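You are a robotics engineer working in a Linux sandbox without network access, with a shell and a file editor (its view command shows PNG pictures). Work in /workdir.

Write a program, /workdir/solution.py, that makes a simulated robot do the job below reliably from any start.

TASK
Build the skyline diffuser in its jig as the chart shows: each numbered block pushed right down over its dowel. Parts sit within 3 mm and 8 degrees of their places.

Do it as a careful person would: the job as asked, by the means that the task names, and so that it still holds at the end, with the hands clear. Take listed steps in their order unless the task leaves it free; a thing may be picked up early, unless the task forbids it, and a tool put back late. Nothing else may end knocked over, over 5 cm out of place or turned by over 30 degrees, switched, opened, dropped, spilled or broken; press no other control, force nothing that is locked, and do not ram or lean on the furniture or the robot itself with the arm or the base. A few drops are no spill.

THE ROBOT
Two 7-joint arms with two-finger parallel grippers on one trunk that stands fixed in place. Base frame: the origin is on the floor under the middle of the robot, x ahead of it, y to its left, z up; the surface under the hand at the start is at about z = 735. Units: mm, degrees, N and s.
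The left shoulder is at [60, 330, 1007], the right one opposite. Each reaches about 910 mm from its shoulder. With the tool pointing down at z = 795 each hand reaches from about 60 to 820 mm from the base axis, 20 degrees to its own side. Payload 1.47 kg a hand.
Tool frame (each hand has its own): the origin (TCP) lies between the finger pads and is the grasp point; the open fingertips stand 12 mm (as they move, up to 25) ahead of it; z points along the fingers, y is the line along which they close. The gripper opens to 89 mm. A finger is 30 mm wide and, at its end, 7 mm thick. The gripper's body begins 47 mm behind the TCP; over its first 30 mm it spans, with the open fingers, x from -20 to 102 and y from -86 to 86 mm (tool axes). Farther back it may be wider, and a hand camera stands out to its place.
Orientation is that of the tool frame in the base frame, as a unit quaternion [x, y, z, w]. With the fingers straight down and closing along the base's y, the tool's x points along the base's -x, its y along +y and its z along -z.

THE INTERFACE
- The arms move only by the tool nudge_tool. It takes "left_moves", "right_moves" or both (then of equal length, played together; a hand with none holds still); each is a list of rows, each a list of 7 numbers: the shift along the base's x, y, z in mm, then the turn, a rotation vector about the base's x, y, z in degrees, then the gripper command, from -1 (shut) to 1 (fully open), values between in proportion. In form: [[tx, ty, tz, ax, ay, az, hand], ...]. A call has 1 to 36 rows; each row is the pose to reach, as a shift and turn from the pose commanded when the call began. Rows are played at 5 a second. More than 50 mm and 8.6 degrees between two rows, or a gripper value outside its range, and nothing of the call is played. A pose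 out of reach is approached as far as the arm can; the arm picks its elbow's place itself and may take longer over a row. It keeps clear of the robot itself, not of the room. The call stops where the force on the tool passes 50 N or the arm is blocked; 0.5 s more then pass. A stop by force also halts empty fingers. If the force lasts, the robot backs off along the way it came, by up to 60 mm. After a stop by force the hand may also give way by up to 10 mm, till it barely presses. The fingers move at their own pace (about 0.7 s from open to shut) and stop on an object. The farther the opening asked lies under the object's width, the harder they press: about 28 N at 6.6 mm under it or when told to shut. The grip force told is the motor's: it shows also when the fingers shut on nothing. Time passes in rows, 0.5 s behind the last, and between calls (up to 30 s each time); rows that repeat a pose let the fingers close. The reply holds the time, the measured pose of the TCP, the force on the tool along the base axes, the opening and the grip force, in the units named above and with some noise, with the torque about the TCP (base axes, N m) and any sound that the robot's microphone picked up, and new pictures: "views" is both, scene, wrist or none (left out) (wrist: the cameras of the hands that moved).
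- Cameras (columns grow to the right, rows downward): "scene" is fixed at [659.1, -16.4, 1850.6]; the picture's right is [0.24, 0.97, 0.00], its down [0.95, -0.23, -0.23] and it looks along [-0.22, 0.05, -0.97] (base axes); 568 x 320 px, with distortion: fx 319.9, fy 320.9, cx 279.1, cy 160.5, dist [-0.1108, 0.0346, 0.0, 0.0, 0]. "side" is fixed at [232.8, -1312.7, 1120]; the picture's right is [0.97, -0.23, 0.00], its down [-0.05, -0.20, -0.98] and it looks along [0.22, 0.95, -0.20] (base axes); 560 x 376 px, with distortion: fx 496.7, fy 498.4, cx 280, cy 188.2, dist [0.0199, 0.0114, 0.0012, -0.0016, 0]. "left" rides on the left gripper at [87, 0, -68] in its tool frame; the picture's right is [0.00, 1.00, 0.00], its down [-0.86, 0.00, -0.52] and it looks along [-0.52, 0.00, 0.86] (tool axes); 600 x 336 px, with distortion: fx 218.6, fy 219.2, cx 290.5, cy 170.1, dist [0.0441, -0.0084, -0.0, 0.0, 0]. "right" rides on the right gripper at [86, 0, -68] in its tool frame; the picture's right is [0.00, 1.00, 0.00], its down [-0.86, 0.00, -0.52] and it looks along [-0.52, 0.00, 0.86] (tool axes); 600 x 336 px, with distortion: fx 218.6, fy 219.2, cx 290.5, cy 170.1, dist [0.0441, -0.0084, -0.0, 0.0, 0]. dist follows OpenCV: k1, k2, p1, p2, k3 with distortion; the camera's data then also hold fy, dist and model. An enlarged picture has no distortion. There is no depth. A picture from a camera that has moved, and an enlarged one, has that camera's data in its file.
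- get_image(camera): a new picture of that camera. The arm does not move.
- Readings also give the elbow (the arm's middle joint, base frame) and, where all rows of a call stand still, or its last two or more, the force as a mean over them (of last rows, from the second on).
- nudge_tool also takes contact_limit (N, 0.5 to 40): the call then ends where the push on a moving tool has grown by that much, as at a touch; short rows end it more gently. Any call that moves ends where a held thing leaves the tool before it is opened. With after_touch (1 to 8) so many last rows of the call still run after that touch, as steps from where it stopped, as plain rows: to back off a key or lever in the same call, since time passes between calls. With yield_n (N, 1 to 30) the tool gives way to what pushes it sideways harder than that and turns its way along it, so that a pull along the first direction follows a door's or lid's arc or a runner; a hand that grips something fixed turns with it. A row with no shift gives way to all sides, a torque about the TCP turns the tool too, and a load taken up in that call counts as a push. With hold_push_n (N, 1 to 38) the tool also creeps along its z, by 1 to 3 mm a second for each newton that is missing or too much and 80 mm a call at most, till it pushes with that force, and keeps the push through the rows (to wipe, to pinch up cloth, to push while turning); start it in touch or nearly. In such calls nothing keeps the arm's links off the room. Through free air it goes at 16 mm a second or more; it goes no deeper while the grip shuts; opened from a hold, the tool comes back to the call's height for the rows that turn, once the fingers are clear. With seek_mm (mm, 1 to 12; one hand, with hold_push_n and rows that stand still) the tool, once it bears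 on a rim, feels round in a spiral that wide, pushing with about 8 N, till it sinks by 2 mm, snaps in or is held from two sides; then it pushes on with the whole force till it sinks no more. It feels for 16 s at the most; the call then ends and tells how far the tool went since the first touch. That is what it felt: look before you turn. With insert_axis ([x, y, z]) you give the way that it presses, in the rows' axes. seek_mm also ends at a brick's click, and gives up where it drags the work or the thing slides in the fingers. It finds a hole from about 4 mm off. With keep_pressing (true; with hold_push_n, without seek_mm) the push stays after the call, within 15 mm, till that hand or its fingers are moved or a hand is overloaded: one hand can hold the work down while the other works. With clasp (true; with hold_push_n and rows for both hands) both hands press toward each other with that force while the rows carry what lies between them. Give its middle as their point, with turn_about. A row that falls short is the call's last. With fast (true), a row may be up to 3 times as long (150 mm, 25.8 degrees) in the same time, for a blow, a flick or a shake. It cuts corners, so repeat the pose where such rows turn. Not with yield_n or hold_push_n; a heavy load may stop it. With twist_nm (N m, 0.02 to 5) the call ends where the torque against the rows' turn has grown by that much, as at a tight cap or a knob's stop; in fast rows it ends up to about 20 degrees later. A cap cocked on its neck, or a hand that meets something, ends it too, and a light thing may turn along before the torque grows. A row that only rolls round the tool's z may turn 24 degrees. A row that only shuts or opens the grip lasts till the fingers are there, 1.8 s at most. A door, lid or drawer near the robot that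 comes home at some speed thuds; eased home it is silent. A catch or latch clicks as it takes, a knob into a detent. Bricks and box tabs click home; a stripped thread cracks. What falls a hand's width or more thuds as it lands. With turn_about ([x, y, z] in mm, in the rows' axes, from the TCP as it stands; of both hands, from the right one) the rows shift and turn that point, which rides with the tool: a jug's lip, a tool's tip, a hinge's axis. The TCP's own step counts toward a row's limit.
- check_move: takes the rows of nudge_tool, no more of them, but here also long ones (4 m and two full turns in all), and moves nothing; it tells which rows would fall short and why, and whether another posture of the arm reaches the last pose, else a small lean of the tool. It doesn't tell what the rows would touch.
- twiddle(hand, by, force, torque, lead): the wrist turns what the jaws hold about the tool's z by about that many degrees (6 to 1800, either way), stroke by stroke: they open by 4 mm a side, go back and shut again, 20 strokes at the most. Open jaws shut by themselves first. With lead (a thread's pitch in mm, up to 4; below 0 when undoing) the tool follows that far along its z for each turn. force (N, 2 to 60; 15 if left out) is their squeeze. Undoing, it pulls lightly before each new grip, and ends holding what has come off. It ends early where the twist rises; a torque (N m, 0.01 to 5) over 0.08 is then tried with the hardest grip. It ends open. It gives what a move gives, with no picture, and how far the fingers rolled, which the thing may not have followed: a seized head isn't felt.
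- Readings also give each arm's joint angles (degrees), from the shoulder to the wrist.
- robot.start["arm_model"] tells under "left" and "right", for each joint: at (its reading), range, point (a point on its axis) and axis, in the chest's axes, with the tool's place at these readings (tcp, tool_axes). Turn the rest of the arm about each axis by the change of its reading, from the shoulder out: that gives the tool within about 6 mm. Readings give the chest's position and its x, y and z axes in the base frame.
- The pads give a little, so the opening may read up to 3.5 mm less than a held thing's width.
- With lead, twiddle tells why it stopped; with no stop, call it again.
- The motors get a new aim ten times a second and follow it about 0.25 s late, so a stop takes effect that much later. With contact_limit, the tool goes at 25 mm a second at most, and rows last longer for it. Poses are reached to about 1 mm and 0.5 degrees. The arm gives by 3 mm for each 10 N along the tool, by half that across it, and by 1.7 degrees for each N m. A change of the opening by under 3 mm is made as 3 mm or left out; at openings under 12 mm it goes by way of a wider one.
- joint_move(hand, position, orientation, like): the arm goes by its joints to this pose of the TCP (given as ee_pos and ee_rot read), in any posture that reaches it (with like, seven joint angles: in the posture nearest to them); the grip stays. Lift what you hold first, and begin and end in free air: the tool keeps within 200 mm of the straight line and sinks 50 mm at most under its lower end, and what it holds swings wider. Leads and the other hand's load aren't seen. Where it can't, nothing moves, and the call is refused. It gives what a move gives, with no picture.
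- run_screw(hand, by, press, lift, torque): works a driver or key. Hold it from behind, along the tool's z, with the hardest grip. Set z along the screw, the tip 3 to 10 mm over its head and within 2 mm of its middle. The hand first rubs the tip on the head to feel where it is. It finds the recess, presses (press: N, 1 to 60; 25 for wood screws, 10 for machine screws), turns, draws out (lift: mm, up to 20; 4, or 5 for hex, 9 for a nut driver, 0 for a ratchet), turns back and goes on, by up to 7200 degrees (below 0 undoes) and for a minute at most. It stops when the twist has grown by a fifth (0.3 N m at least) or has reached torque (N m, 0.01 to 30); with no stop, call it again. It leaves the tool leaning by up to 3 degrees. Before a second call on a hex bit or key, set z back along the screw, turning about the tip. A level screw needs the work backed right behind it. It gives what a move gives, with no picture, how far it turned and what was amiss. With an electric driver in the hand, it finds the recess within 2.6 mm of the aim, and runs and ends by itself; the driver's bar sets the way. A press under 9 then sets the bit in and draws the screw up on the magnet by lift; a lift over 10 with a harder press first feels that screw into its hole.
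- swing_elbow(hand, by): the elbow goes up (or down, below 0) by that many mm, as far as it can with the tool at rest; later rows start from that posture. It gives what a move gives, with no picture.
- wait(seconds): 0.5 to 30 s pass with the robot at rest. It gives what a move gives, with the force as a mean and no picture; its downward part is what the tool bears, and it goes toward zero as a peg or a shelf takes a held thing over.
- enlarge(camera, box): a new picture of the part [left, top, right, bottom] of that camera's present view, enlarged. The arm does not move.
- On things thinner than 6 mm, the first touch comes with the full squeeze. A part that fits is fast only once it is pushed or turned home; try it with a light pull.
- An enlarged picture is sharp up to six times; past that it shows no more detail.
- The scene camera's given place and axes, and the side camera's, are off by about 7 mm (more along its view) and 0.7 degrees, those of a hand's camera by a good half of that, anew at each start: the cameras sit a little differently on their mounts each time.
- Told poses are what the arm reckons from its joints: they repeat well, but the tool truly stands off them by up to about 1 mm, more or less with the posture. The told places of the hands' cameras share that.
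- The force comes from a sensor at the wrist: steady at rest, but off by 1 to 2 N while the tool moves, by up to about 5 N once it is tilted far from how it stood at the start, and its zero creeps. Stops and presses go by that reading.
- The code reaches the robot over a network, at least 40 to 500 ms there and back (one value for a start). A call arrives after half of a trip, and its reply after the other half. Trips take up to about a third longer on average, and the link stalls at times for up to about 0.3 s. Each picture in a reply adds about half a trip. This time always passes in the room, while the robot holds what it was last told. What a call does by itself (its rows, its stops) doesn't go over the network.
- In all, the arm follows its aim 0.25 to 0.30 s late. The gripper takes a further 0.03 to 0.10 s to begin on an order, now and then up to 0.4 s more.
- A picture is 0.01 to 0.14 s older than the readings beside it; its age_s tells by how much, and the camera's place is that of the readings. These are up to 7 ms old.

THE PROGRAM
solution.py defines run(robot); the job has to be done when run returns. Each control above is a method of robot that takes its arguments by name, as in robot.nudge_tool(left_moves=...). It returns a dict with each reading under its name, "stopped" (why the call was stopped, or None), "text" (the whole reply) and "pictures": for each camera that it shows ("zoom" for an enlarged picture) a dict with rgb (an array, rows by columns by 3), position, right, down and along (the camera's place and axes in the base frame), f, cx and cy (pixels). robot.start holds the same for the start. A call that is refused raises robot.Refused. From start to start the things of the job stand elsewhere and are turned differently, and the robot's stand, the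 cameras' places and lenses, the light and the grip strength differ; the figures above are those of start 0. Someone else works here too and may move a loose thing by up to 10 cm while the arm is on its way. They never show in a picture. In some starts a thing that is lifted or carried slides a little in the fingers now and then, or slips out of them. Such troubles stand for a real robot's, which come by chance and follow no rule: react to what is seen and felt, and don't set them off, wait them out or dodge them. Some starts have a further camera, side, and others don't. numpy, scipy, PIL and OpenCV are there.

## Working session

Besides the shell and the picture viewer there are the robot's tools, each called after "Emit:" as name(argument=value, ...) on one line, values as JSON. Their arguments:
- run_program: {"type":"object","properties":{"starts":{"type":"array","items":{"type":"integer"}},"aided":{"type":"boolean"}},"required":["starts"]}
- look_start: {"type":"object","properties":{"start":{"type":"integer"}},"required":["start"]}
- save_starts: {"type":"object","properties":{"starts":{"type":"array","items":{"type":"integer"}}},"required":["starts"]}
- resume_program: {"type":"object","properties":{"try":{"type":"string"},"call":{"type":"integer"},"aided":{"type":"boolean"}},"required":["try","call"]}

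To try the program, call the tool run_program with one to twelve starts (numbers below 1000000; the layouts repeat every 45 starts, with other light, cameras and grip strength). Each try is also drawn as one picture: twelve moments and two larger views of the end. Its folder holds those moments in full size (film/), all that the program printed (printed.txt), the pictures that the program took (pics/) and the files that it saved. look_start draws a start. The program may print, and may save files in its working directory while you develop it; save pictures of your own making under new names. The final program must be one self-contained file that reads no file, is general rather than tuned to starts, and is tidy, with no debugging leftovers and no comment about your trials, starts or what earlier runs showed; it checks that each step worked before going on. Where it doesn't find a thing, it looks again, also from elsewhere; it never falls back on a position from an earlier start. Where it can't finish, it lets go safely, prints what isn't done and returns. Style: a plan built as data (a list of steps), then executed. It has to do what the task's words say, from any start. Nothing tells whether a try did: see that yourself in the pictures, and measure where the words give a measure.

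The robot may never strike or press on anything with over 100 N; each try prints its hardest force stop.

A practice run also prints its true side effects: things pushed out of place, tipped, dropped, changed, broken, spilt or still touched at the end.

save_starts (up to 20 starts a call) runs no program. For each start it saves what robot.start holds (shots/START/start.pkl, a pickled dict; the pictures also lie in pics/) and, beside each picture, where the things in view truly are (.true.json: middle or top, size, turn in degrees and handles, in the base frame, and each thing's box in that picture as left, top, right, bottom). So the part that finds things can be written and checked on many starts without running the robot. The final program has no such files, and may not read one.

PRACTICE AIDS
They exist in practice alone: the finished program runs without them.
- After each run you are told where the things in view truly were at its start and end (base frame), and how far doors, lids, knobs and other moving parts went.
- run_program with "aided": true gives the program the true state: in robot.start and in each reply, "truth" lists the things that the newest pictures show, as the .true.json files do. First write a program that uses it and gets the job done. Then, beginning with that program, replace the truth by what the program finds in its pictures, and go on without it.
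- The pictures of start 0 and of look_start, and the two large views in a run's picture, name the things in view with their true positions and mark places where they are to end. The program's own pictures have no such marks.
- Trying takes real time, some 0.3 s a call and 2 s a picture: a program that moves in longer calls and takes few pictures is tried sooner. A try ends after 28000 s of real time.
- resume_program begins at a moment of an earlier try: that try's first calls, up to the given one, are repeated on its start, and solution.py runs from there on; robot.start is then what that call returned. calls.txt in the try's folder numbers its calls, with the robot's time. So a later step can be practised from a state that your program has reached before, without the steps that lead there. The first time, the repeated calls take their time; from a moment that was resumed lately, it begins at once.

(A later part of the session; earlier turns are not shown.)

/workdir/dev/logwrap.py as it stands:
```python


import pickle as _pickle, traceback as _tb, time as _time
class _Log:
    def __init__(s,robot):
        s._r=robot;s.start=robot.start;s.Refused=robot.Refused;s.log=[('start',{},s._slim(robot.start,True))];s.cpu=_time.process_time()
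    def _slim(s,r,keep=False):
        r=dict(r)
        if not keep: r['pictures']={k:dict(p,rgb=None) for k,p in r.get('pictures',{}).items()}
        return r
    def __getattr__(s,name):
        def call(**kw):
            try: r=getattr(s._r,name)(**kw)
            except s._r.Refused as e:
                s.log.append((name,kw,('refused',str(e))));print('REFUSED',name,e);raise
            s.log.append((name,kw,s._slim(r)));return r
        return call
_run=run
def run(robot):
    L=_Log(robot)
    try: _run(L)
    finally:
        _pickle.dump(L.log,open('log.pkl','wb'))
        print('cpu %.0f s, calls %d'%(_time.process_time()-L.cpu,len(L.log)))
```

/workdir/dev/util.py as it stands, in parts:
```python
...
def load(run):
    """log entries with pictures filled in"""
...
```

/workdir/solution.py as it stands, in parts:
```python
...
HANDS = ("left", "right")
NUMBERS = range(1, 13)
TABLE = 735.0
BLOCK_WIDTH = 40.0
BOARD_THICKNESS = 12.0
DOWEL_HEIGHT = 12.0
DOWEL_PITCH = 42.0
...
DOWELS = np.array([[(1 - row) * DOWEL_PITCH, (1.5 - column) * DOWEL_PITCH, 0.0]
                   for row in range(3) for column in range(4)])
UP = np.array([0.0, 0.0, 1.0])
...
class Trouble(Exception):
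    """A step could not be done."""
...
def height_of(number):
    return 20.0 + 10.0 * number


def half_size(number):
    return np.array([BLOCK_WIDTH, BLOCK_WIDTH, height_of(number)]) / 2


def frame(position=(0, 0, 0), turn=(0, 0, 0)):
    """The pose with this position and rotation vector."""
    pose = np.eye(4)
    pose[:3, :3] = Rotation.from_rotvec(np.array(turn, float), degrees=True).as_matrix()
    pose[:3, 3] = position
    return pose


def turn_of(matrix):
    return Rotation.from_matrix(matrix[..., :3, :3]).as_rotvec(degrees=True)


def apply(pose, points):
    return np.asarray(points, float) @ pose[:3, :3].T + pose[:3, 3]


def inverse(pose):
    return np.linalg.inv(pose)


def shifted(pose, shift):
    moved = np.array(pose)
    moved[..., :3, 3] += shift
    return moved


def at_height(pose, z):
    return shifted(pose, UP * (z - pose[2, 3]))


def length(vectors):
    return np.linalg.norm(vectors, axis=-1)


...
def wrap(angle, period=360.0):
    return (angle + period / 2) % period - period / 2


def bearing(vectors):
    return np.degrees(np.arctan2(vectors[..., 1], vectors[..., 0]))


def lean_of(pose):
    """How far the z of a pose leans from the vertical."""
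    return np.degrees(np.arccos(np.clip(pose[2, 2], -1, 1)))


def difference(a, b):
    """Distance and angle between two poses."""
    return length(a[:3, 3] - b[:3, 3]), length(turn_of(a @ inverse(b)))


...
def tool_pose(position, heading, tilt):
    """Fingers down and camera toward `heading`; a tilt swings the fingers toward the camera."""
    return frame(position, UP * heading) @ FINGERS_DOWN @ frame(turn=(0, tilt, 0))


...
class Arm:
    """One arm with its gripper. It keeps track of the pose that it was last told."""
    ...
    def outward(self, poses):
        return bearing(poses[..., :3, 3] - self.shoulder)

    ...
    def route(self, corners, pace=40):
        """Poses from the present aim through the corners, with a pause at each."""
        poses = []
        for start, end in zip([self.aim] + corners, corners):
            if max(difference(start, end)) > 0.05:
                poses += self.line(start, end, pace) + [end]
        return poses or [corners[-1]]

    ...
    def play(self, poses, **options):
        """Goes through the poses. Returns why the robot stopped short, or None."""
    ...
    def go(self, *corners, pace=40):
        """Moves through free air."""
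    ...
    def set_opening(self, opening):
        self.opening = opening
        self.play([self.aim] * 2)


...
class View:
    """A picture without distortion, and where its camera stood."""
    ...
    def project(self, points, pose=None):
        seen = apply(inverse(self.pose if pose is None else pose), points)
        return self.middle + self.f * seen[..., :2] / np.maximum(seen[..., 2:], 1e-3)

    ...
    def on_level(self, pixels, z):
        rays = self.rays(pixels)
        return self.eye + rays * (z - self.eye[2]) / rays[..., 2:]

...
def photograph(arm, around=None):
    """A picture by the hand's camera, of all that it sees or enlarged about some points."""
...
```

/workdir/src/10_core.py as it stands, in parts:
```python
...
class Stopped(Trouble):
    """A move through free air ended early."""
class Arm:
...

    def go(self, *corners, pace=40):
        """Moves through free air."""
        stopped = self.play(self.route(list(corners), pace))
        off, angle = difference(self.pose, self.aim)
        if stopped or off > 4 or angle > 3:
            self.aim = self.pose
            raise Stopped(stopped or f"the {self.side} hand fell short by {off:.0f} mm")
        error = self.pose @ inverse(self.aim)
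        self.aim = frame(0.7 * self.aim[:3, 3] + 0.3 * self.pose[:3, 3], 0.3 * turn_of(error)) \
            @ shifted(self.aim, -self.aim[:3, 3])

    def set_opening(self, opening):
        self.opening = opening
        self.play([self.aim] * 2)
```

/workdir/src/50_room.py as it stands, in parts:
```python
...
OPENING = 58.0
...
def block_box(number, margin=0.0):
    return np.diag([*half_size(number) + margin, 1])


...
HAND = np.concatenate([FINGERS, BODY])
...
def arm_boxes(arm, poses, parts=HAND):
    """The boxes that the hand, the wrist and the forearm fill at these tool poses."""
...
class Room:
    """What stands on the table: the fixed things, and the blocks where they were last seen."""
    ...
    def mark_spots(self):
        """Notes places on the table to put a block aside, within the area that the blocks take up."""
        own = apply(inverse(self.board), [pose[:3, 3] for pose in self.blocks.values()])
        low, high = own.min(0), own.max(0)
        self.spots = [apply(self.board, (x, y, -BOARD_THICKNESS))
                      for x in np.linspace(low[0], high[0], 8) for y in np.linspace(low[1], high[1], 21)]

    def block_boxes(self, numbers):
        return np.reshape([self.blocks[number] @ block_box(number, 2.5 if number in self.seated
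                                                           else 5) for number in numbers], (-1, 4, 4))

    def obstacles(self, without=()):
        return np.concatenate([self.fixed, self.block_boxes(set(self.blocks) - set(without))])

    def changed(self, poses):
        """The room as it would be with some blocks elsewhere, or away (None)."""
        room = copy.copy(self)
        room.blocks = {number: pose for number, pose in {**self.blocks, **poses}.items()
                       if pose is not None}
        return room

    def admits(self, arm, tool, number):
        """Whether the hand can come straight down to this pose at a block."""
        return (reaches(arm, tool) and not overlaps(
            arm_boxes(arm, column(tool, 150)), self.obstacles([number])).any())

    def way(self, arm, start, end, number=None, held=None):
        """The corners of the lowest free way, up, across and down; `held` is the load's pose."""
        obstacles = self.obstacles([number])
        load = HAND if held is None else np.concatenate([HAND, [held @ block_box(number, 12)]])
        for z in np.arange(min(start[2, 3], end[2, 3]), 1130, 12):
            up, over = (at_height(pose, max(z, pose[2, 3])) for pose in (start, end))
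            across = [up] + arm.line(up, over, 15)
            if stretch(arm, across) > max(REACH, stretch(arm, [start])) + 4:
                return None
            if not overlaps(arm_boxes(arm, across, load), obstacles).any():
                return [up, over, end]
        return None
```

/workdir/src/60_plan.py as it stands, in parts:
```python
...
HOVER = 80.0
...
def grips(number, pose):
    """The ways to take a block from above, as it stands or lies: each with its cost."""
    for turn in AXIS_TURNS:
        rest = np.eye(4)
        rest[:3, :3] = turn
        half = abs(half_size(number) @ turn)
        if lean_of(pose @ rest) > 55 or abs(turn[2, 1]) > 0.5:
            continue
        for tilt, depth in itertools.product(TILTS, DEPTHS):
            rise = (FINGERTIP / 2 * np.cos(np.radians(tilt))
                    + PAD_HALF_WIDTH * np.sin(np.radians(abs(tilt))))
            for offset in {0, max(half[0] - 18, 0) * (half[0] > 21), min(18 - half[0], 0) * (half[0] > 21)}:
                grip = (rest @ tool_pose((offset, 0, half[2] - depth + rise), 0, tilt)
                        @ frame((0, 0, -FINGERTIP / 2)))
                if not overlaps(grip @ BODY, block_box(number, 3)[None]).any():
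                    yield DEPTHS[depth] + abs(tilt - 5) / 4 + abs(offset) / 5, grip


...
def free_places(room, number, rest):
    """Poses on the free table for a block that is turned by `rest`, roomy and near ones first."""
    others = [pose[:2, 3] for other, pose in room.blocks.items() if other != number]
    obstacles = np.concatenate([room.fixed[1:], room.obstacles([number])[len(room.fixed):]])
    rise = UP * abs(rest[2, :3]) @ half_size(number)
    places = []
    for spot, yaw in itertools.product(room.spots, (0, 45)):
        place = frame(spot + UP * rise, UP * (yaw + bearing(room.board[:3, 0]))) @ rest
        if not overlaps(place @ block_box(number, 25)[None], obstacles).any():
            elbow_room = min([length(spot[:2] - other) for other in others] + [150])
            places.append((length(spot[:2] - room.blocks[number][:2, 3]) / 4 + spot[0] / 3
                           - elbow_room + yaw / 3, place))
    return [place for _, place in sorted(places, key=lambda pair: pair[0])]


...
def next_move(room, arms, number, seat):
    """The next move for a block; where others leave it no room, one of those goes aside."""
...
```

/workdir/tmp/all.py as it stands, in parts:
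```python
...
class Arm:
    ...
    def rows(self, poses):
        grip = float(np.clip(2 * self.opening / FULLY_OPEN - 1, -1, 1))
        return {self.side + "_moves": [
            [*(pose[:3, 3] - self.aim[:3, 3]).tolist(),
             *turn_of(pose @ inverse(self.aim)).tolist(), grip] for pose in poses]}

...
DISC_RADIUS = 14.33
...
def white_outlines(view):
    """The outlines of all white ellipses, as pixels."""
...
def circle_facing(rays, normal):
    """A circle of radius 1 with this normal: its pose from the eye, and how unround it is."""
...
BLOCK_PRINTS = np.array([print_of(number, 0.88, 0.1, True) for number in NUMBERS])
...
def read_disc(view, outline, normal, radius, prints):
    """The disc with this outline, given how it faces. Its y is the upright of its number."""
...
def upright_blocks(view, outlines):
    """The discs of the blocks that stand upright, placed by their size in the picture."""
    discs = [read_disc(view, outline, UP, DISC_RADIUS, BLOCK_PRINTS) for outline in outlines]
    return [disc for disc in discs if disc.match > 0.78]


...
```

```bash
cd /workdir; python3 - <<'E'
s=open('src/50_room.py').read()
a=s.index('    def block_boxes');b=s.index('    def changed')
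s=s[:a]+'''    def obstacles(self, without=None, margin=0.0):
        """The fixed things and all blocks but one."""
        return np.array([*self.fixed] + [
            pose @ block_box(number, margin + (2.5 if number in self.seated else 5))
            for number, pose in self.blocks.items() if number != without])

'''+s[b:]
s=s.replace('self.obstacles([number])).any())','self.obstacles(number)).any())')
a=s.index('        obstacles = self.obstacles([number])');b=s.index('            up, over')
s=s[:a]+'''        obstacles = self.obstacles(number, margin=12)
        parts, lowest = HAND, min(start[2, 3], end[2, 3])
        if held is not None:
            parts = np.concatenate([HAND, [held @ block_box(number, 3)]])
            lowest = max(start[2, 3], end[2, 3]) + 28
        for z in np.arange(lowest, 1130, 8):
'''+s[b:]
s=s.replace('arm_boxes(arm, across, load)','arm_boxes(arm, across, parts)')
open('src/50_room.py','w').write(s)
s=open('src/60_plan.py').read()
s=s.replace("np.concatenate([room.fixed[1:], room.obstacles([number])[len(room.fixed):]])","room.obstacles(number)[1:]")
s=s.replace("abs(tilt - 5) / 4 +","abs(tilt - 5) / 4 + 20 * (tilt > 45) +")
open('src/60_plan.py','w').write(s)
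E
cat > src/47_held.py <<'E'


# ---------------------------------------------------------------------------- a block in the hand

def top_corners(number, pose, margin=0.0):
    return apply(pose, [np.multiply((x, y, 1), half_size(number) + [margin, margin, 0])
                        for x in (-1, 1) for y in (-1, 1)])


def held_pose(arm, number, held):
    """Measures a block's pose in the tool's frame, which was `held` before. None if not seen."""
    view = photograph(arm, top_corners(number, arm.pose @ held, 3))
    tool = view.told @ inverse(arm.mount)
    top = frame(UP * height_of(number) / 2)
    for outline in white_outlines(view):
        rays = view.rays(outline)
        angles = np.arange(-30, 30, 0.1)
        turned = [tool @ frame(turn=(0, angle, 0)) @ held for angle in angles]
        misfit = [circle_facing(rays, pose[:3, 2])[1] for pose in turned] + 1e-5 * abs(angles)
        pose = turned[np.argmin(misfit)]
        disc = read_disc(view, outline, pose[:3, 2], DISC_RADIUS, BLOCK_PRINTS)
        if disc.number == number and disc.match > 0.7:
            return inverse(tool) @ shifted(pose, disc.pose[:3, 3] - (pose @ top)[:3, 3])
    return None
E
cat > src/70_job.py <<'E'


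# ---------------------------------------------------------------------------- the job

SAFE_HEIGHT = 1060.0
# Camera places: x and y from the board's middle (y to the arm's own side), z, heading and tilt.
BOARD_STATIONS = ((-110, 0, 1050, 0, 45), (20, 110, 1030, 60, 20), (-20, -20, 1050, -50, 35),
                  (0, 0, 1020, 10, 25), (-40, 60, 1080, 30, 31), (-60, -40, 1080, -20, 31))
TABLE_STATIONS = ((-90, 280, 1150, 0, 31), (60, 280, 1150, 0, 31), (-20, 60, 1150, 0, 31),
                  (-20, 440, 1150, 0, 31), (-200, 150, 1120, 0, 31))
CHART_STATIONS = ((-40, 190, 1150, 0, 60), (-90, 120, 1130, 0, 66), (-40, 330, 1150, 0, 60))


class Job:
    def __init__(self, robot):
        self.robot = robot
        self.arms = [Arm(robot, side) for side in HANDS]
        self.board = None
        self.room = None
        self.seats = {}
        self.ranges = {}

    # ---- getting about

    def travel(self, arm, end):
        """Takes an empty hand somewhere, the other one out of the way first."""
        for other in self.arms:
            if other is not arm:
                self.park(other)
        self.cross(arm, end)

    def cross(self, arm, end):
        corners = self.room and self.room.way(arm, arm.aim, end)
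        if not corners:
            z = max(arm.aim[2, 3], end[2, 3])
            corners = [at_height(arm.aim, z), at_height(end, z), end]
        arm.go(*corners)

    def park(self, arm):
        rest = tool_pose((330, arm.sign * 430, 1080), 0, 15)
        if difference(arm.aim, rest)[0] > 5:
            self.cross(arm, rest)

    def station(self, arm, x, y, z, heading, tilt, straight=True):
        """Takes a hand's camera to a place over the table."""
        heading = arm.sign * heading + (0 if straight else arm.outward(self.board))
        tool = tool_pose((0, 0, 0), heading, tilt)
        eye = at_height(self.board, z)[:3, 3] + (x, arm.sign * y, 0)
        self.travel(arm, shifted(tool, eye - (tool @ arm.mount)[:3, 3]))

    def overhead(self, box):
        return View(self.robot.enlarge(camera="scene", box=[int(edge) for edge in box])["pictures"]["zoom"])

    # ---- finding things

    def find_board(self):
        for arm in self.arms:
            arm.go(at_height(arm.aim, max(SAFE_HEIGHT, arm.aim[2, 3])))
        for x, y in ((480, 300), (560, 180), (420, 180), (620, 320)):
            for arm in self.arms[::-1]:
                arm.go(tool_pose((x, arm.sign * y, SAFE_HEIGHT), 0, 31))
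                if self.board is None:
                    self.board = find_board(photograph(arm))
            if self.board is not None:
                return
        raise Trouble("the board was not found")

    def calibrate(self, arm):
        views = []
        for station in BOARD_STATIONS:
            self.station(arm, *station, straight=False)
            views.append(photograph(arm, apply(self.board, DOWELS * (2.1, 1.35, 0))))
            fit = calibrate(views, self.board)
            if fit:
                arm.mount_error, arm.board = fit
                self.board = arm.board
                return
        raise Trouble(f"the {arm.side} hand's camera did not make out the dowels")

    def read_chart(self):
        for station, arm in itertools.product(CHART_STATIONS, self.arms[::-1]):
            self.station(arm, *station)
            chart = read_chart(photograph(arm))
            if chart:
                numbers, pose = chart
                print("chart:", numbers)
                self.seats = {number: frame(dowel + UP * height_of(number) / 2)
                              for number, dowel in zip(numbers, DOWELS)}
                self.room = Room(self.board, pose)
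                return
        raise Trouble("the chart could not be read")

    def look(self, view):
        """Notes where the blocks in a picture are. Returns their poses by number."""
        seen = {}
        for disc in upright_blocks(view, white_outlines(view)):
            number, top = disc.number, disc.pose[:3, 3]
            away = length(top - view.eye)
            floors = np.array([0.0])
            if (abs(apply(inverse(self.board), top)[:2]) < (100, 105)).all():
                floors = BOARD_THICKNESS + np.array([0.0, DOWEL_HEIGHT])
            levels = TABLE + floors + height_of(number)
            level = levels[abs(levels - top[2]).argmin()]
            if abs(level - top[2]) > 3 + 0.05 * away:
                continue
            pose = frame(view.on_level(view.project(top), level) - UP * height_of(number) / 2,
                         UP * bearing(disc.pose[:3, 0]))
            seen[number] = pose
            known = self.room.blocks.get(number)
            if (known is None or away < 1.2 * self.ranges.get(number, np.inf)
                    or difference(known, pose)[0] > 4 + 0.04 * away):
                if known is not None and difference(known, pose)[0] > 8:
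                    print("moved", number, known[:3, 3].round(), pose[:3, 3].round(), round(away))
                self.room.blocks[number], self.ranges[number] = pose, away
                if not self.is_seated(number, pose, slack=0.03 * away):
                    self.room.seated.discard(number)
        return seen

    def is_seated(self, number, pose, slack=0.0):
        own = inverse(self.board @ self.seats[number]) @ pose
        return (length(own[:3, 3]) < 3 + slack and lean_of(own) < 5
                and abs(wrap(bearing(own[:3, 0]), 90)) < 8)

    def find_blocks(self):
        for station_pair in (TABLE_STATIONS[:2], TABLE_STATIONS[2:]):
            for arm, station in itertools.product(self.arms[::-1], station_pair):
                if len(self.room.blocks) < len(NUMBERS):
                    self.station(arm, *station)
                    self.look(photograph(arm))
        missing = sorted(set(NUMBERS) - set(self.room.blocks))
        if missing:
            raise Trouble(f"blocks {missing} were not found")
        if not self.room.spots:
            self.room.mark_spots()

    # ---- handling blocks

    def sight(self, arm, number):
        """A close look at a block where it should be. Returns its pose, or None."""
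        around = top_corners(number, self.room.blocks[number], 12)
        self.ranges.pop(number, None)
        return self.look(photograph(arm, around)).get(number)

    def take(self, move):
        """Grips a block. Returns its pose in the tool's frame, or None if it needs a new plan."""
        number, arm, room = move.number, move.arm, self.room
        planned = room.blocks[number]
        arm.opening = OPENING
        hover = shifted(planned @ move.grip, UP * HOVER)
        self.travel(arm, hover)
        self.look(photograph(arm))
        if difference(room.blocks[number], planned)[0] > 12:
            return None
        pose = self.sight(arm, number)
        if pose is None:
            del room.blocks[number]
            return None
        grasp = pose @ move.grip
        if difference(pose, planned)[1] > 15 or not room.admits(arm, grasp, number):
            return None
        arm.go(shifted(grasp, UP * 50), grasp, pace=15)
        held = inverse(arm.pose) @ pose
        check = held_pose(arm, number, held)
        if check is None or difference(check, held)[0] > 6:
            print("not between the fingers", number, check is None or difference(check, held))
            arm.go(hover)
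            return None
        arm.set_opening(0)
        if abs(arm.width - BLOCK_WIDTH) > 3:
            print("width", arm.width)
            arm.set_opening(OPENING)
            arm.go(hover)
            return None
        held = inverse(arm.pose) @ pose
        held = frame(held[:3, 3] * (1, 0, 1), UP[[0, 2, 1]] * turn_of(held @ move.grip)) \
            @ shifted(inverse(move.grip), -inverse(move.grip)[:3, 3])
        self.first = held_pose(arm, number, held)
        return held

    def insert(self, arm, number, goal, held):
        """Lowers a held block over its dowel. Returns whether it went right down."""
        seat = goal @ inverse(held)
        tops, aways = [], []
        for other in self.room.seated:
            apart = (self.seats[number] - self.seats[other])[:3, 3] * (1, 1, 0)
            if length(apart) < 1.5 * DOWEL_PITCH:
                tops.append(height_of(other))
                aways.append(self.board[:3, :3] @ apart / DOWEL_PITCH / (1 if length(apart) < 50 else 3))
        tops, aways = np.array(tops), np.reshape(aways, (-1, 3))
        bias = 1.5 * np.clip(aways.sum(0), -1, 1)
        for attempt in range(6):
            rise = arm.aim[2, 3] - seat[2, 3]
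            corners = [shifted(seat, UP * z + (bias if z > 20 else 0))
                       for z in (rise, min(rise, 22), 16, -6)]
            if attempt == 0:
                arm.go(shifted(seat, bias + UP * min(rise, max([*tops, 14]) + 8)), pace=20)
                corners = corners[1:]
            stopped = arm.play(arm.route(corners, pace=5), contact_limit=10)
            rise = (arm.pose @ held)[2, 3] - goal[2, 3]
            print(f"  insert {number}: rise {rise:.1f} off {((arm.pose @ held)[:2, 3] - goal[:2, 3]).round(1)} force {arm.force} {stopped and stopped[:40]}")
            if 1.5 < rise < DOWEL_HEIGHT + 4:
                arm.play([arm.aim] * 3, hold_push_n=15, seek_mm=5, insert_axis=[0, 0, -1])
                arm.aim = arm.pose
                rise = (arm.pose @ held)[2, 3] - goal[2, 3]
                print(f"  seek: rise {rise:.1f} off {((arm.pose @ held)[:2, 3] - goal[:2, 3]).round(1)} force {arm.force}")
            if rise < 3:
                return True
            bias = bias + 1.2 * aways[abs(tops - rise) < 4].sum(0)
            arm.go(shifted(arm.aim, UP * 8))
        return False

    def make(self, move):
        """Carries a move out, as far as things are as they were when it was chosen."""
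        number, arm, room = move.number, move.arm, self.room
        held = self.take(move)
        if held is None:
            return
        seating = self.is_seated(number, move.goal)
        goal = arm.board @ inverse(self.board) @ move.goal if seating else move.goal
        way = room.way(arm, arm.aim, goal @ inverse(held), number, held)
        if way is None:
            raise Trouble("no way")
        arm.go(*way[:2], pace=30)
        now = held_pose(arm, number, held)
        if now is not None and self.first is not None:
            print(f"  {number}: first {(self.first - held)[:3, 3].round(1)} {turn_of(self.first @ inverse(held)).round(1)}"
                  f" now {(now - held)[:3, 3].round(1)} {turn_of(now @ inverse(held)).round(1)} width {arm.width}")
            change = now @ inverse(self.first)
            if difference(now, self.first)[0] > 1.5:
                held = change @ held
        if abs(arm.width - BLOCK_WIDTH) > 3:
            raise Trouble("dropped")
        if seating:
            if not self.insert(arm, number, goal, held):
                raise Trouble("not inserted")
        else:
            tool = goal @ inverse(held)
            arm.go(shifted(tool, UP * 10), pace=20)
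            arm.play(arm.route([shifted(tool, -UP * 6)], pace=4), contact_limit=5)
        arm.set_opening(OPENING)
        room.blocks[number] = goal
        arm.go(shifted(arm.aim, UP * HOVER), pace=20)
        pose = self.sight(arm, number)
        if pose is None:
            del room.blocks[number]
        else:
            print(f"  {number} is off by {(pose - goal)[:3, 3].round(1)} {turn_of(pose @ inverse(goal)).round(1)}")
            if seating and self.is_seated(number, pose, slack=2):
                room.seated.add(number)

    def seat(self, number):
        for _ in range(10):
            if number in self.room.seated:
                return
            self.find_blocks()
            move = next_move(self.room, self.arms, number, self.board @ self.seats[number])
            if move is None:
                raise Trouble(f"no way was found to bring block {number} to its dowel")
            print(f"move {move.number} {move.arm.side} tilt {np.degrees(np.arcsin(move.grip[2, 0])):.0f} cost {move.cost:.0f}")
            self.make(move)
        raise Trouble(f"block {number} did not go down over its dowel")

    def clear_hands(self):
        for arm in self.arms:
            self.park(arm)


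def run(robot):
    job = Job(robot)
    plan = [("find the board", job.find_board, ())]
    plan += [(f"set up the {arm.side} camera", job.calibrate, (arm,)) for arm in job.arms]
    plan += [("read the chart", job.read_chart, ()), ("find the blocks", job.find_blocks, ())]
    plan += [(f"seat block {number}", job.seat, (number,)) for number in NUMBERS]
    plan += [("take the hands away", job.clear_hands, ())]
    for index, (name, step, arguments) in enumerate(plan):
        try:
            step(*arguments)
        except Trouble as trouble:
            print(f"Stopped: {trouble}. Not done:", ", ".join(name for name, _, _ in plan[index:]))
            return
E
sed -i '/calibrate.info/d' src/30_board.py
cat src/*.py dev/logwrap.py > solution.py; python3 -c "import solution"; export OMP_NUM_THREADS=1; python3 dev/offline.py 39 0 2
```

```text
39 [615.  30.] 3s 1l+0/27 2l+15/10 3r+30/33 4r+15/3 5r+15/3 6r+30/11 7r+15/5 8l+0/2 9l+15/5 10l+15/3 11l+45/19 12l+0/2
0 [515. -20.] 4s 12l+0>aside 1l+0/27 2l+0/9 3r+0/28 4r+0/2 5r+0/2 6r+0/1 7r+0/1 8r+0/1 9l+0/3 10l+0/2 11l+0/10 12l+0/1
2 [715.  30.] 2s 1l+30/32 2l+30/15 3r+45/50 4r+30/13 5r+45/10 6r+45/39 7r+30/17 8r+15/4 9l+30/13 10l+30/6 11l+45/28 12l+15/11
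```

Emit:
run_program(starts=[1], aided=true)

```text
start 1: the program ran to its end; ended at 118 s after 49 calls; force stops 0; side effects: none; picture: runs/011_start1/film.png
truly, at the start (base frame, mm): birch diffuser block middle [372.0, 197.0, 790.0], turned -72.0 degrees; birch diffuser block middle [467.0, 87.0, 750.0], turned -68.0 degrees; walnut diffuser block middle [336.0, -21.0, 785.0], turned 108.0 degrees; cherry diffuser block middle [482.0, -254.0, 755.0], turned 1.0 degrees; oak diffuser block middle [581.0, -253.0, 780.0], turned 179.0 degrees; oak diffuser block middle [333.0, -471.0, 760.0], turned -28.0 degrees; oak diffuser block middle [379.0, 278.0, 800.0], turned 31.0 degrees; walnut diffuser block middle [532.0, 149.0, 805.0], turned 83.0 degrees; cherry diffuser block middle [559.0, 29.0, 795.0], turned 12.0 degrees; birch diffuser block middle [522.0, -315.0, 770.0], turned -175.0 degrees; walnut diffuser block middle [587.0, -356.0, 765.0], turned 167.0 degrees; cherry diffuser block middle [519.0, -415.0, 775.0], turned 43.0 degrees; diffuser board middle [505.0, -120.0, 747.0], turned -90.0 degrees; leaflet middle [791.0, 120.0, 868.0], turned 90.0 degrees
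truly, at the end (base frame, mm): birch diffuser block middle [372.0, 197.0, 790.0], turned -72.0 degrees; birch diffuser block middle [475.0, -59.0, 762.0], turned -90.0 degrees; walnut diffuser block middle [336.0, -21.0, 785.0], turned 108.0 degrees; cherry diffuser block middle [482.0, -254.0, 755.0], turned 1.0 degrees; oak diffuser block middle [581.0, -253.0, 780.0], turned 179.0 degrees; oak diffuser block middle [333.0, -471.0, 760.0], turned -28.0 degrees; oak diffuser block middle [379.0, 278.0, 800.0], turned 31.0 degrees; walnut diffuser block middle [532.0, 149.0, 805.0], turned 83.0 degrees; cherry diffuser block middle [559.0, 29.0, 795.0], turned 12.0 degrees; birch diffuser block middle [522.0, -315.0, 770.0], turned -175.0 degrees; walnut diffuser block middle [587.0, -356.0, 765.0], turned 167.0 degrees; cherry diffuser block middle [519.0, -415.0, 775.0], turned 43.0 degrees; diffuser board middle [506.0, -121.0, 747.0], turned -90.0 degrees; leaflet middle [791.0, 120.0, 868.0], turned 90.0 degrees; diffuser chart middle [758.0, -371.0, 868.0], turned -95.0 degrees
chart: [9, 6, 4, 7, 3, 2, 10, 11, 1, 5, 12, 8]
move 1 right tilt 15 cost 28
  1: first [-1.3 -1.   0.4] [ 0.  -0.4 -0. ] now [-1.2 -1.   0.4] [ 0.  -0.4 -0. ] width 40.0
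  insert 1: rise 8.6 off [ 0.  -0.5] force [-0.4  0.  -0.5] stopped in row 9 (right hand): the force
  seek: rise -0.4 off [ 0.8 -2.1] force [0.8 1.9 6.2]
Stopped: the right hand fell short by 5 mm. Not done: seat block 1, seat block 2, seat block 3, seat block 4, seat block 5, seat block 6, seat block 7, seat block 8, seat block 9, seat block 10, seat block 11, seat block 12, take the hands away
cpu 10 s, calls 50
```

```bash
cd /workdir; cat > dev/calls.py <<'E'
import sys,pickle,numpy as np
np.set_printoptions(suppress=True,precision=1,linewidth=220)
L=pickle.load(open(sys.argv[1]+'/log.pkl','rb'));a=int(sys.argv[2]);b=int(sys.argv[3]) if len(sys.argv)>3 else len(L)
for i in range(a%len(L),min(b+1,len(L))):
    n,k,r=L[i]
    if not isinstance(r,dict): print(i,n,r);continue
    if n=='nudge_tool':
        s='left' if 'left_moves' in k else 'right';rows=k[s+'_moves']
        print(i,s[0],len(rows),np.array(rows[-1]),{x:y for x,y in k.items() if 'moves' not in x and x!='views'},'t',r['t'],r[s+'_ee_pos'],r[s+'_ft_force'],'w',r[s+'_gripper_width'],(r['stopped'] or '')[:200])
        if len(sys.argv)>4: print('    ',r['text'])
    else: print(i,n,k)
E
python3 dev/calls.py runs/011_start1 36; python3 dev/calls.py runs/011_start1 46 49 v | cut -c1-900; python3 dev/util.py runs/011_start1
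```

```text
36 r 16 [ 139.9  514.1 -222.6   -0.     0.   111.7    0.3] {} t 84.4 [469.8, 83.9, 857.3] [0.2, 0.2, 0.1] w 58.0 
37 enlarge {'camera': 'right', 'box': [0, 0, 600, 336]}
38 enlarge {'camera': 'right', 'box': [244, 135, 333, 218]}
39 r 9 [ -2.3   0.8 -80.    0.   -0.1  -0.2   0.3] {} t 87.3 [467.2, 85.0, 777.8] [-0.2, 0.2, 0.3] w 58.0 
40 enlarge {'camera': 'right', 'box': [238, 183, 343, 274]}
41 r 2 [ 0.  0.  0.  0. -0.  0. -1.] {} t 89.1 [467.2, 84.9, 777.8] [-0.4, 0.2, 0.4] w 40.0 
42 enlarge {'camera': 'right', 'box': [238, 183, 343, 274]}
43 r 10 [   6.5 -143.9   88.5   -0.    -0.   -21.4   -1. ] {} t 92.4 [473.9, -59.9, 865.6] [-0.5, 0.2, -0.6] w 40.0 
44 enlarge {'camera': 'right', 'box': [238, 183, 343, 274]}
45 r 4 [ -0.    0.2 -53.9   0.    0.    0.1  -1. ] {} t 94.2 [473.7, -59.5, 811.7] [-0.2, 0.1, -0.1] w 40.0 
46 r 11 [  0.    0.1 -27.9   0.    0.1   0.1  -1. ] {'contact_limit': 10} t 96.7 [473.9, -59.5, 798.6] [-0.4, 0.0, -0.5] w 40.0 stopped in row 9 (right hand): the force on the tool changed by as much as was asked; the commanded pose now lies on the row's line, as far along as the tool got
47 r 3 [ 0.  0.  0.  0.  0.  0. -1.] {'hold_push_n': 15, 'seek_mm': 5, 'insert_axis': [0, 0, -1]} t 114.3 [474.5, -61.4, 789.6] [0.8, 1.9, 6.2] w 40.0 
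48 r 2 [ 0.   0.   0.  -0.   0.  -0.   0.3] {} t 116.0 [474.4, -61.4, 789.6] [-0.2, 0.2, -0.1] w 58.0 
49 r 5 [ 0.   0.  80.  -0.   0.  -0.   0.3] {} t 117.7 [472.7, -63.2, 865.1] [-0.3, 0.1, -0.2] w 58.0 
46 r 11 [  0.    0.1 -27.9   0.    0.1   0.1  -1. ] {'contact_limit': 10} t 96.7 [473.9, -59.5, 798.6] [-0.4, 0.0, -0.5] w 40.0 stopped in row 9 (right hand): the force on the tool changed by as much as was asked; the commanded pose now lies on the row's line, as far along as the tool got
     t: 96.7
left_ee_pos: [330.1, 429.7, 1080.5]
left_ee_rot: [0.991, -0.001, 0.131, -0.002]
left_ft_force: [-0.5, -0.2, 0.1]
left_torque: [0.04, -0.03, -0.01]
left_gripper_width: 88.7
left_grasp_force: 0.0
left_joint angles: [-123.8, 78.3, 145.5, 137.4, -45.3, 100.4, 29.0]
left_elbow: [-70.0, 577.9, 1109.0]
right_ee_pos: [473.9, -59.5, 798.6]
right_ee_rot: [0.699, 0.704, 0.091, -0.092]
right_ft_force: [-0.4, 0.0, -0.5]
right_torque: [0.02, -0.04, -0.01]
right_gripper_width: 40.0
right_grasp_force: 28.6
right_joint angles: [27.8, 16.6, 2.5, 128.9, 25.6, 29.3, -82.1]
right_elbow: [177.9, -265.0, 1273.0]
right joints allow a turn about the tool's z of: [270.0, -150.0]
chest position: [-0.1, -0.1, 1007.0]
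chest axes: [[1.0, 0.0, 0.0001], [0.0, 1.0, 0.0], [-0.0001, 0.0, 1.0]]
stopped in row 9 (right hand): the force on the tool changed by as much as was asked; the commanded pose now lies on the row's line, as far along as the tool got
47 r 3 [ 0.  0.  0.  0.  0.  0. -1.] {'hold_push_n': 15, 'seek_mm': 5, 'insert_axis': [0, 0, -1]} t 114.3 [474.5, -61.4, 789.6] [0.8, 1.9, 6.2] w 40.0 
     t: 114.3
left_ee_pos: [330.1, 429.8, 1080.5]
left_ee_rot: [0.991, -0.001, 0.131, -0.002]
left_ft_force: [0.0, -0.2, 0.1]
left_mean force: [-0.19, -0.17, -0.04]
left_torque: [0.04, 0.03, -0.01]
left_gripper_width: 88.7
left_grasp_force: 0.0
left_joint angles: [-123.8, 78.3, 145.5, 137.4, -45.3, 100.4, 29.0]
left_elbow: [-70.0, 577.9, 1109.0]
right_ee_pos: [474.5, -61.4, 789.6]
right_ee_rot: [0.699, 0.702, 0.096, -0.093]
right_ft_force: [0.8, 1.9, 6.2]
right_mean force: [-1.14, 0.14, 7.3]
right_torque: [-0.01, 0.01, -0.02]
right_gripper_width: 40.0
right_grasp_force: 27.7
right_joint angles: [25.7, 17.7, 4.5, 129.4, 26.3, 27.5, -83.3]
right_elbow: [184.1, -265.9, 1269.9]
right joints allow a turn about the tool's z of: [280.0, -150.0]
the right tool went since the first touch: [0.0, -2.5, -0.1]
chest position: [-0.1, -0.1, 1007.0]
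chest axes: [[1.0, 0.0, 0.0001], [0.0, 1.0, -0.0001], [-0.0001, 0.0001, 1.0]]
48 r 2 [ 0.   0.   0.  -0.   0.  -0.   0.3] {} t 116.0 [474.4, -61.4, 789.6] [-0.2, 0.2, -0.1] w 58.0 
     t: 116.0
left_ee_pos: [330.1, 429.7, 1080.5]
left_ee_rot: [0.991, -0.001, 0.131, -0.002]
left_ft_force: [-0.4, -0.2, 0.1]
left_mean force: [-0.19, -0.2, 0.01]
left_torque: [0.03, -0.03, -0.01]
left_gripper_width: 88.7
left_grasp_force: 0.1
left_joint angles: [-123.8, 78.3, 145.5, 137.4, -45.3, 100.4, 29.1]
left_elbow: [-70.0, 577.9, 1109.0]
right_ee_pos: [474.4, -61.4, 789.6]
right_ee_rot: [0.699, 0.703, 0.095, -0.093]
right_ft_force: [-0.2, 0.2, -0.1]
right_mean force: [-0.22, 0.26, 0.1]
right_torque: [-0.03, -0.03, -0.01]
right_gripper_width: 58.0
right_grasp_force: 0.1
right_joint angles: [25.7, 17.7, 4.5, 129.4, 26.2, 27.6, -83.2]
right_elbow: [184.1, -265.9, 1269.9]
right joints allow a turn about the tool's z of: [280.0, -150.0]
chest position: [-0.0, -0.1, 1007.0]
chest axes: [[1.0, 0.0, 0.0], [0.0, 1.0, 0.0], [0.0, 0.0, 1.0]]
49 r 5 [ 0.   0.  80.  -0.   0.  -0.   0.3] {} t 117.7 [472.7, -63.2, 865.1] [-0.3, 0.1, -0.2] w 58.0 
     t: 117.7
left_ee_pos: [330.2, 429.7, 1080.5]
left_ee_rot: [0.991, -0.001, 0.131, -0.002]
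left_ft_force: [-0.1, -0.2, 0.0]
left_torque: [0.04, 0.0, -0.02]
left_gripper_width: 88.7
left_grasp_force: 0.0
left_joint angles: [-123.8, 78.3, 145.5, 137.4, -45.3, 100.4, 29.1]
left_elbow: [-70.0, 577.9, 1109.0]
right_ee_pos: [472.7, -63.2, 865.1]
right_ee_rot: [0.699, 0.704, 0.092, -0.09]
right_ft_force: [-0.3, 0.1, -0.2]
right_torque: [-0.01, -0.03, -0.01]
right_gripper_width: 58.0
right_grasp_force: 0.0
right_joint angles: [26.2, 7.8, 2.8, 127.9, 20.2, 38.7, -76.7]
right_elbow: [141.0, -287.1, 1290.0]
right joints allow a turn about the tool's z of: [250.0, -100.0]
chest position: [-0.0, -0.1, 1007.0]
chest axes: [[1.0, 0.0, 0.0], [0.0, 1.0, 0.0], [0.0, 0.0, 1.0]]
```

View /workdir/tmp/a.png

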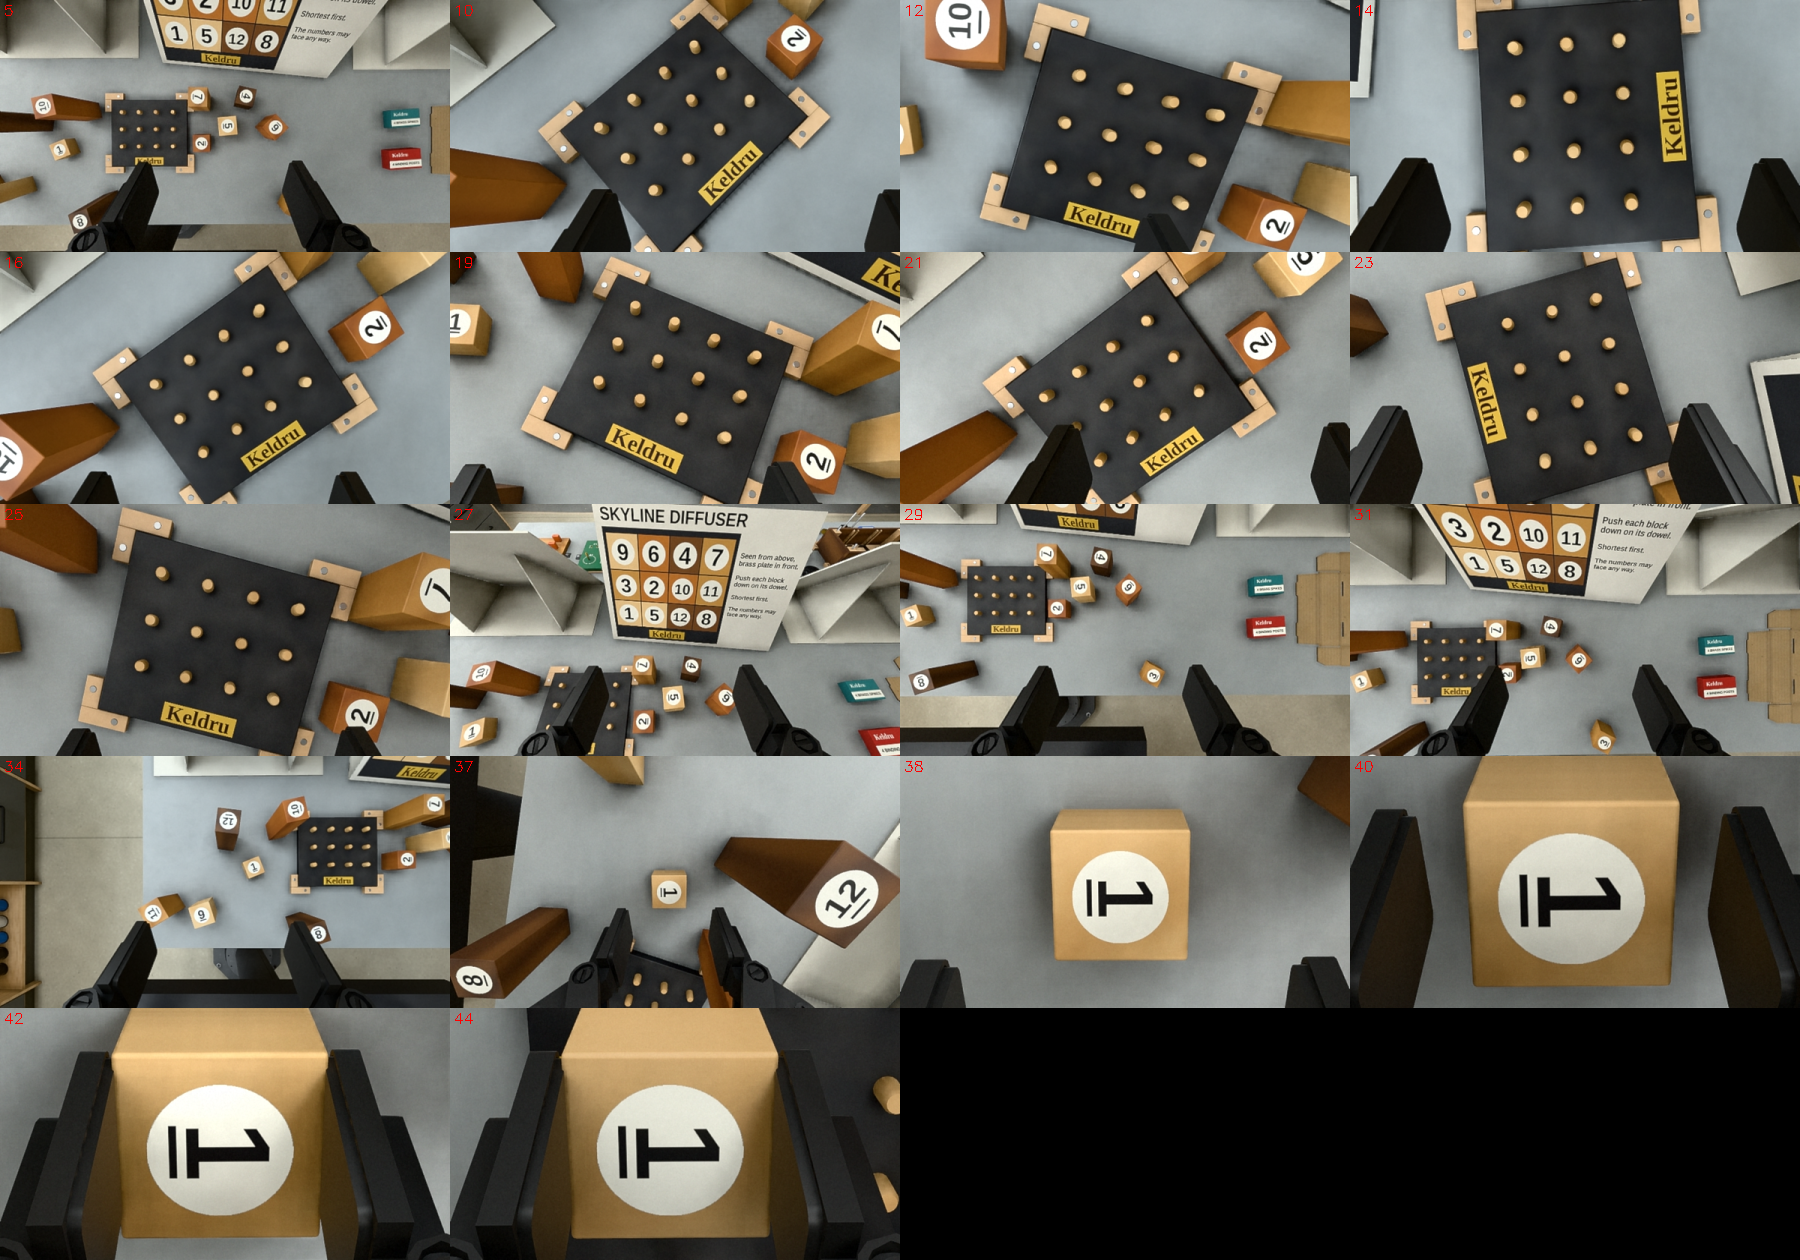

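```bash
cd /workdir; python3 - <<'E'
s=open('src/10_core.py').read()
a=s.index('    def go(self');b=s.index('    def set_opening')
s=s[:a]+'''    def go(self, *corners, pace=40):
        """Moves through free air."""
        for route in (corners, corners[-1:]):
            stopped = self.play(self.route(list(route), pace))
            if stopped:
                raise Stopped(stopped)
            off, angle = difference(self.pose, self.aim)
            if off < 1.3 and angle < 1:
                error = turn_of(self.pose @ inverse(self.aim))
                self.aim = (frame(0.7 * self.aim[:3, 3] + 0.3 * self.pose[:3, 3], 0.3 * error)
                            @ shifted(self.aim, -self.aim[:3, 3]))
                return
            print(f"    off {off:.1f} {angle:.1f}")
            self.aim = self.pose
        if off > 4 or angle > 3:
            raise Stopped(f"the {self.side} hand fell short by {off:.0f} mm")

'''+s[b:]
open('src/10_core.py','w').write(s)
s=open('src/70_job.py').read()
s=s.replace('''            if 1.5 < rise < DOWEL_HEIGHT + 4:
''','''            if 1.5 < rise < DOWEL_HEIGHT + 4:
                arm.play(arm.route([shifted(seat, -UP * 8)], pace=3), contact_limit=15)
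                rise = (arm.pose @ held)[2, 3] - goal[2, 3]
                print(f"  again: rise {rise:.1f} off {((arm.pose @ held)[:2, 3] - goal[:2, 3]).round(1)} force {arm.force}")
            if 3 < rise < DOWEL_HEIGHT + 4:
''')
s=s.replace('''                self.board = arm.board
''','''                self.board = arm.board
                print(arm.side, "board", arm.board[:3, 3].round(1), turn_of(arm.board).round(2), "mount", fit[0][:3, 3].round(1), turn_of(fit[0]).round(2))
''')
s=s.replace(''' {stopped and stopped[:40]}")''',''' {stopped and stopped[11:17]}")''')
open('src/70_job.py','w').write(s)
E
cat src/*.py dev/logwrap.py > solution.py; python3 -c "import solution"
```

```text
(no output)
```

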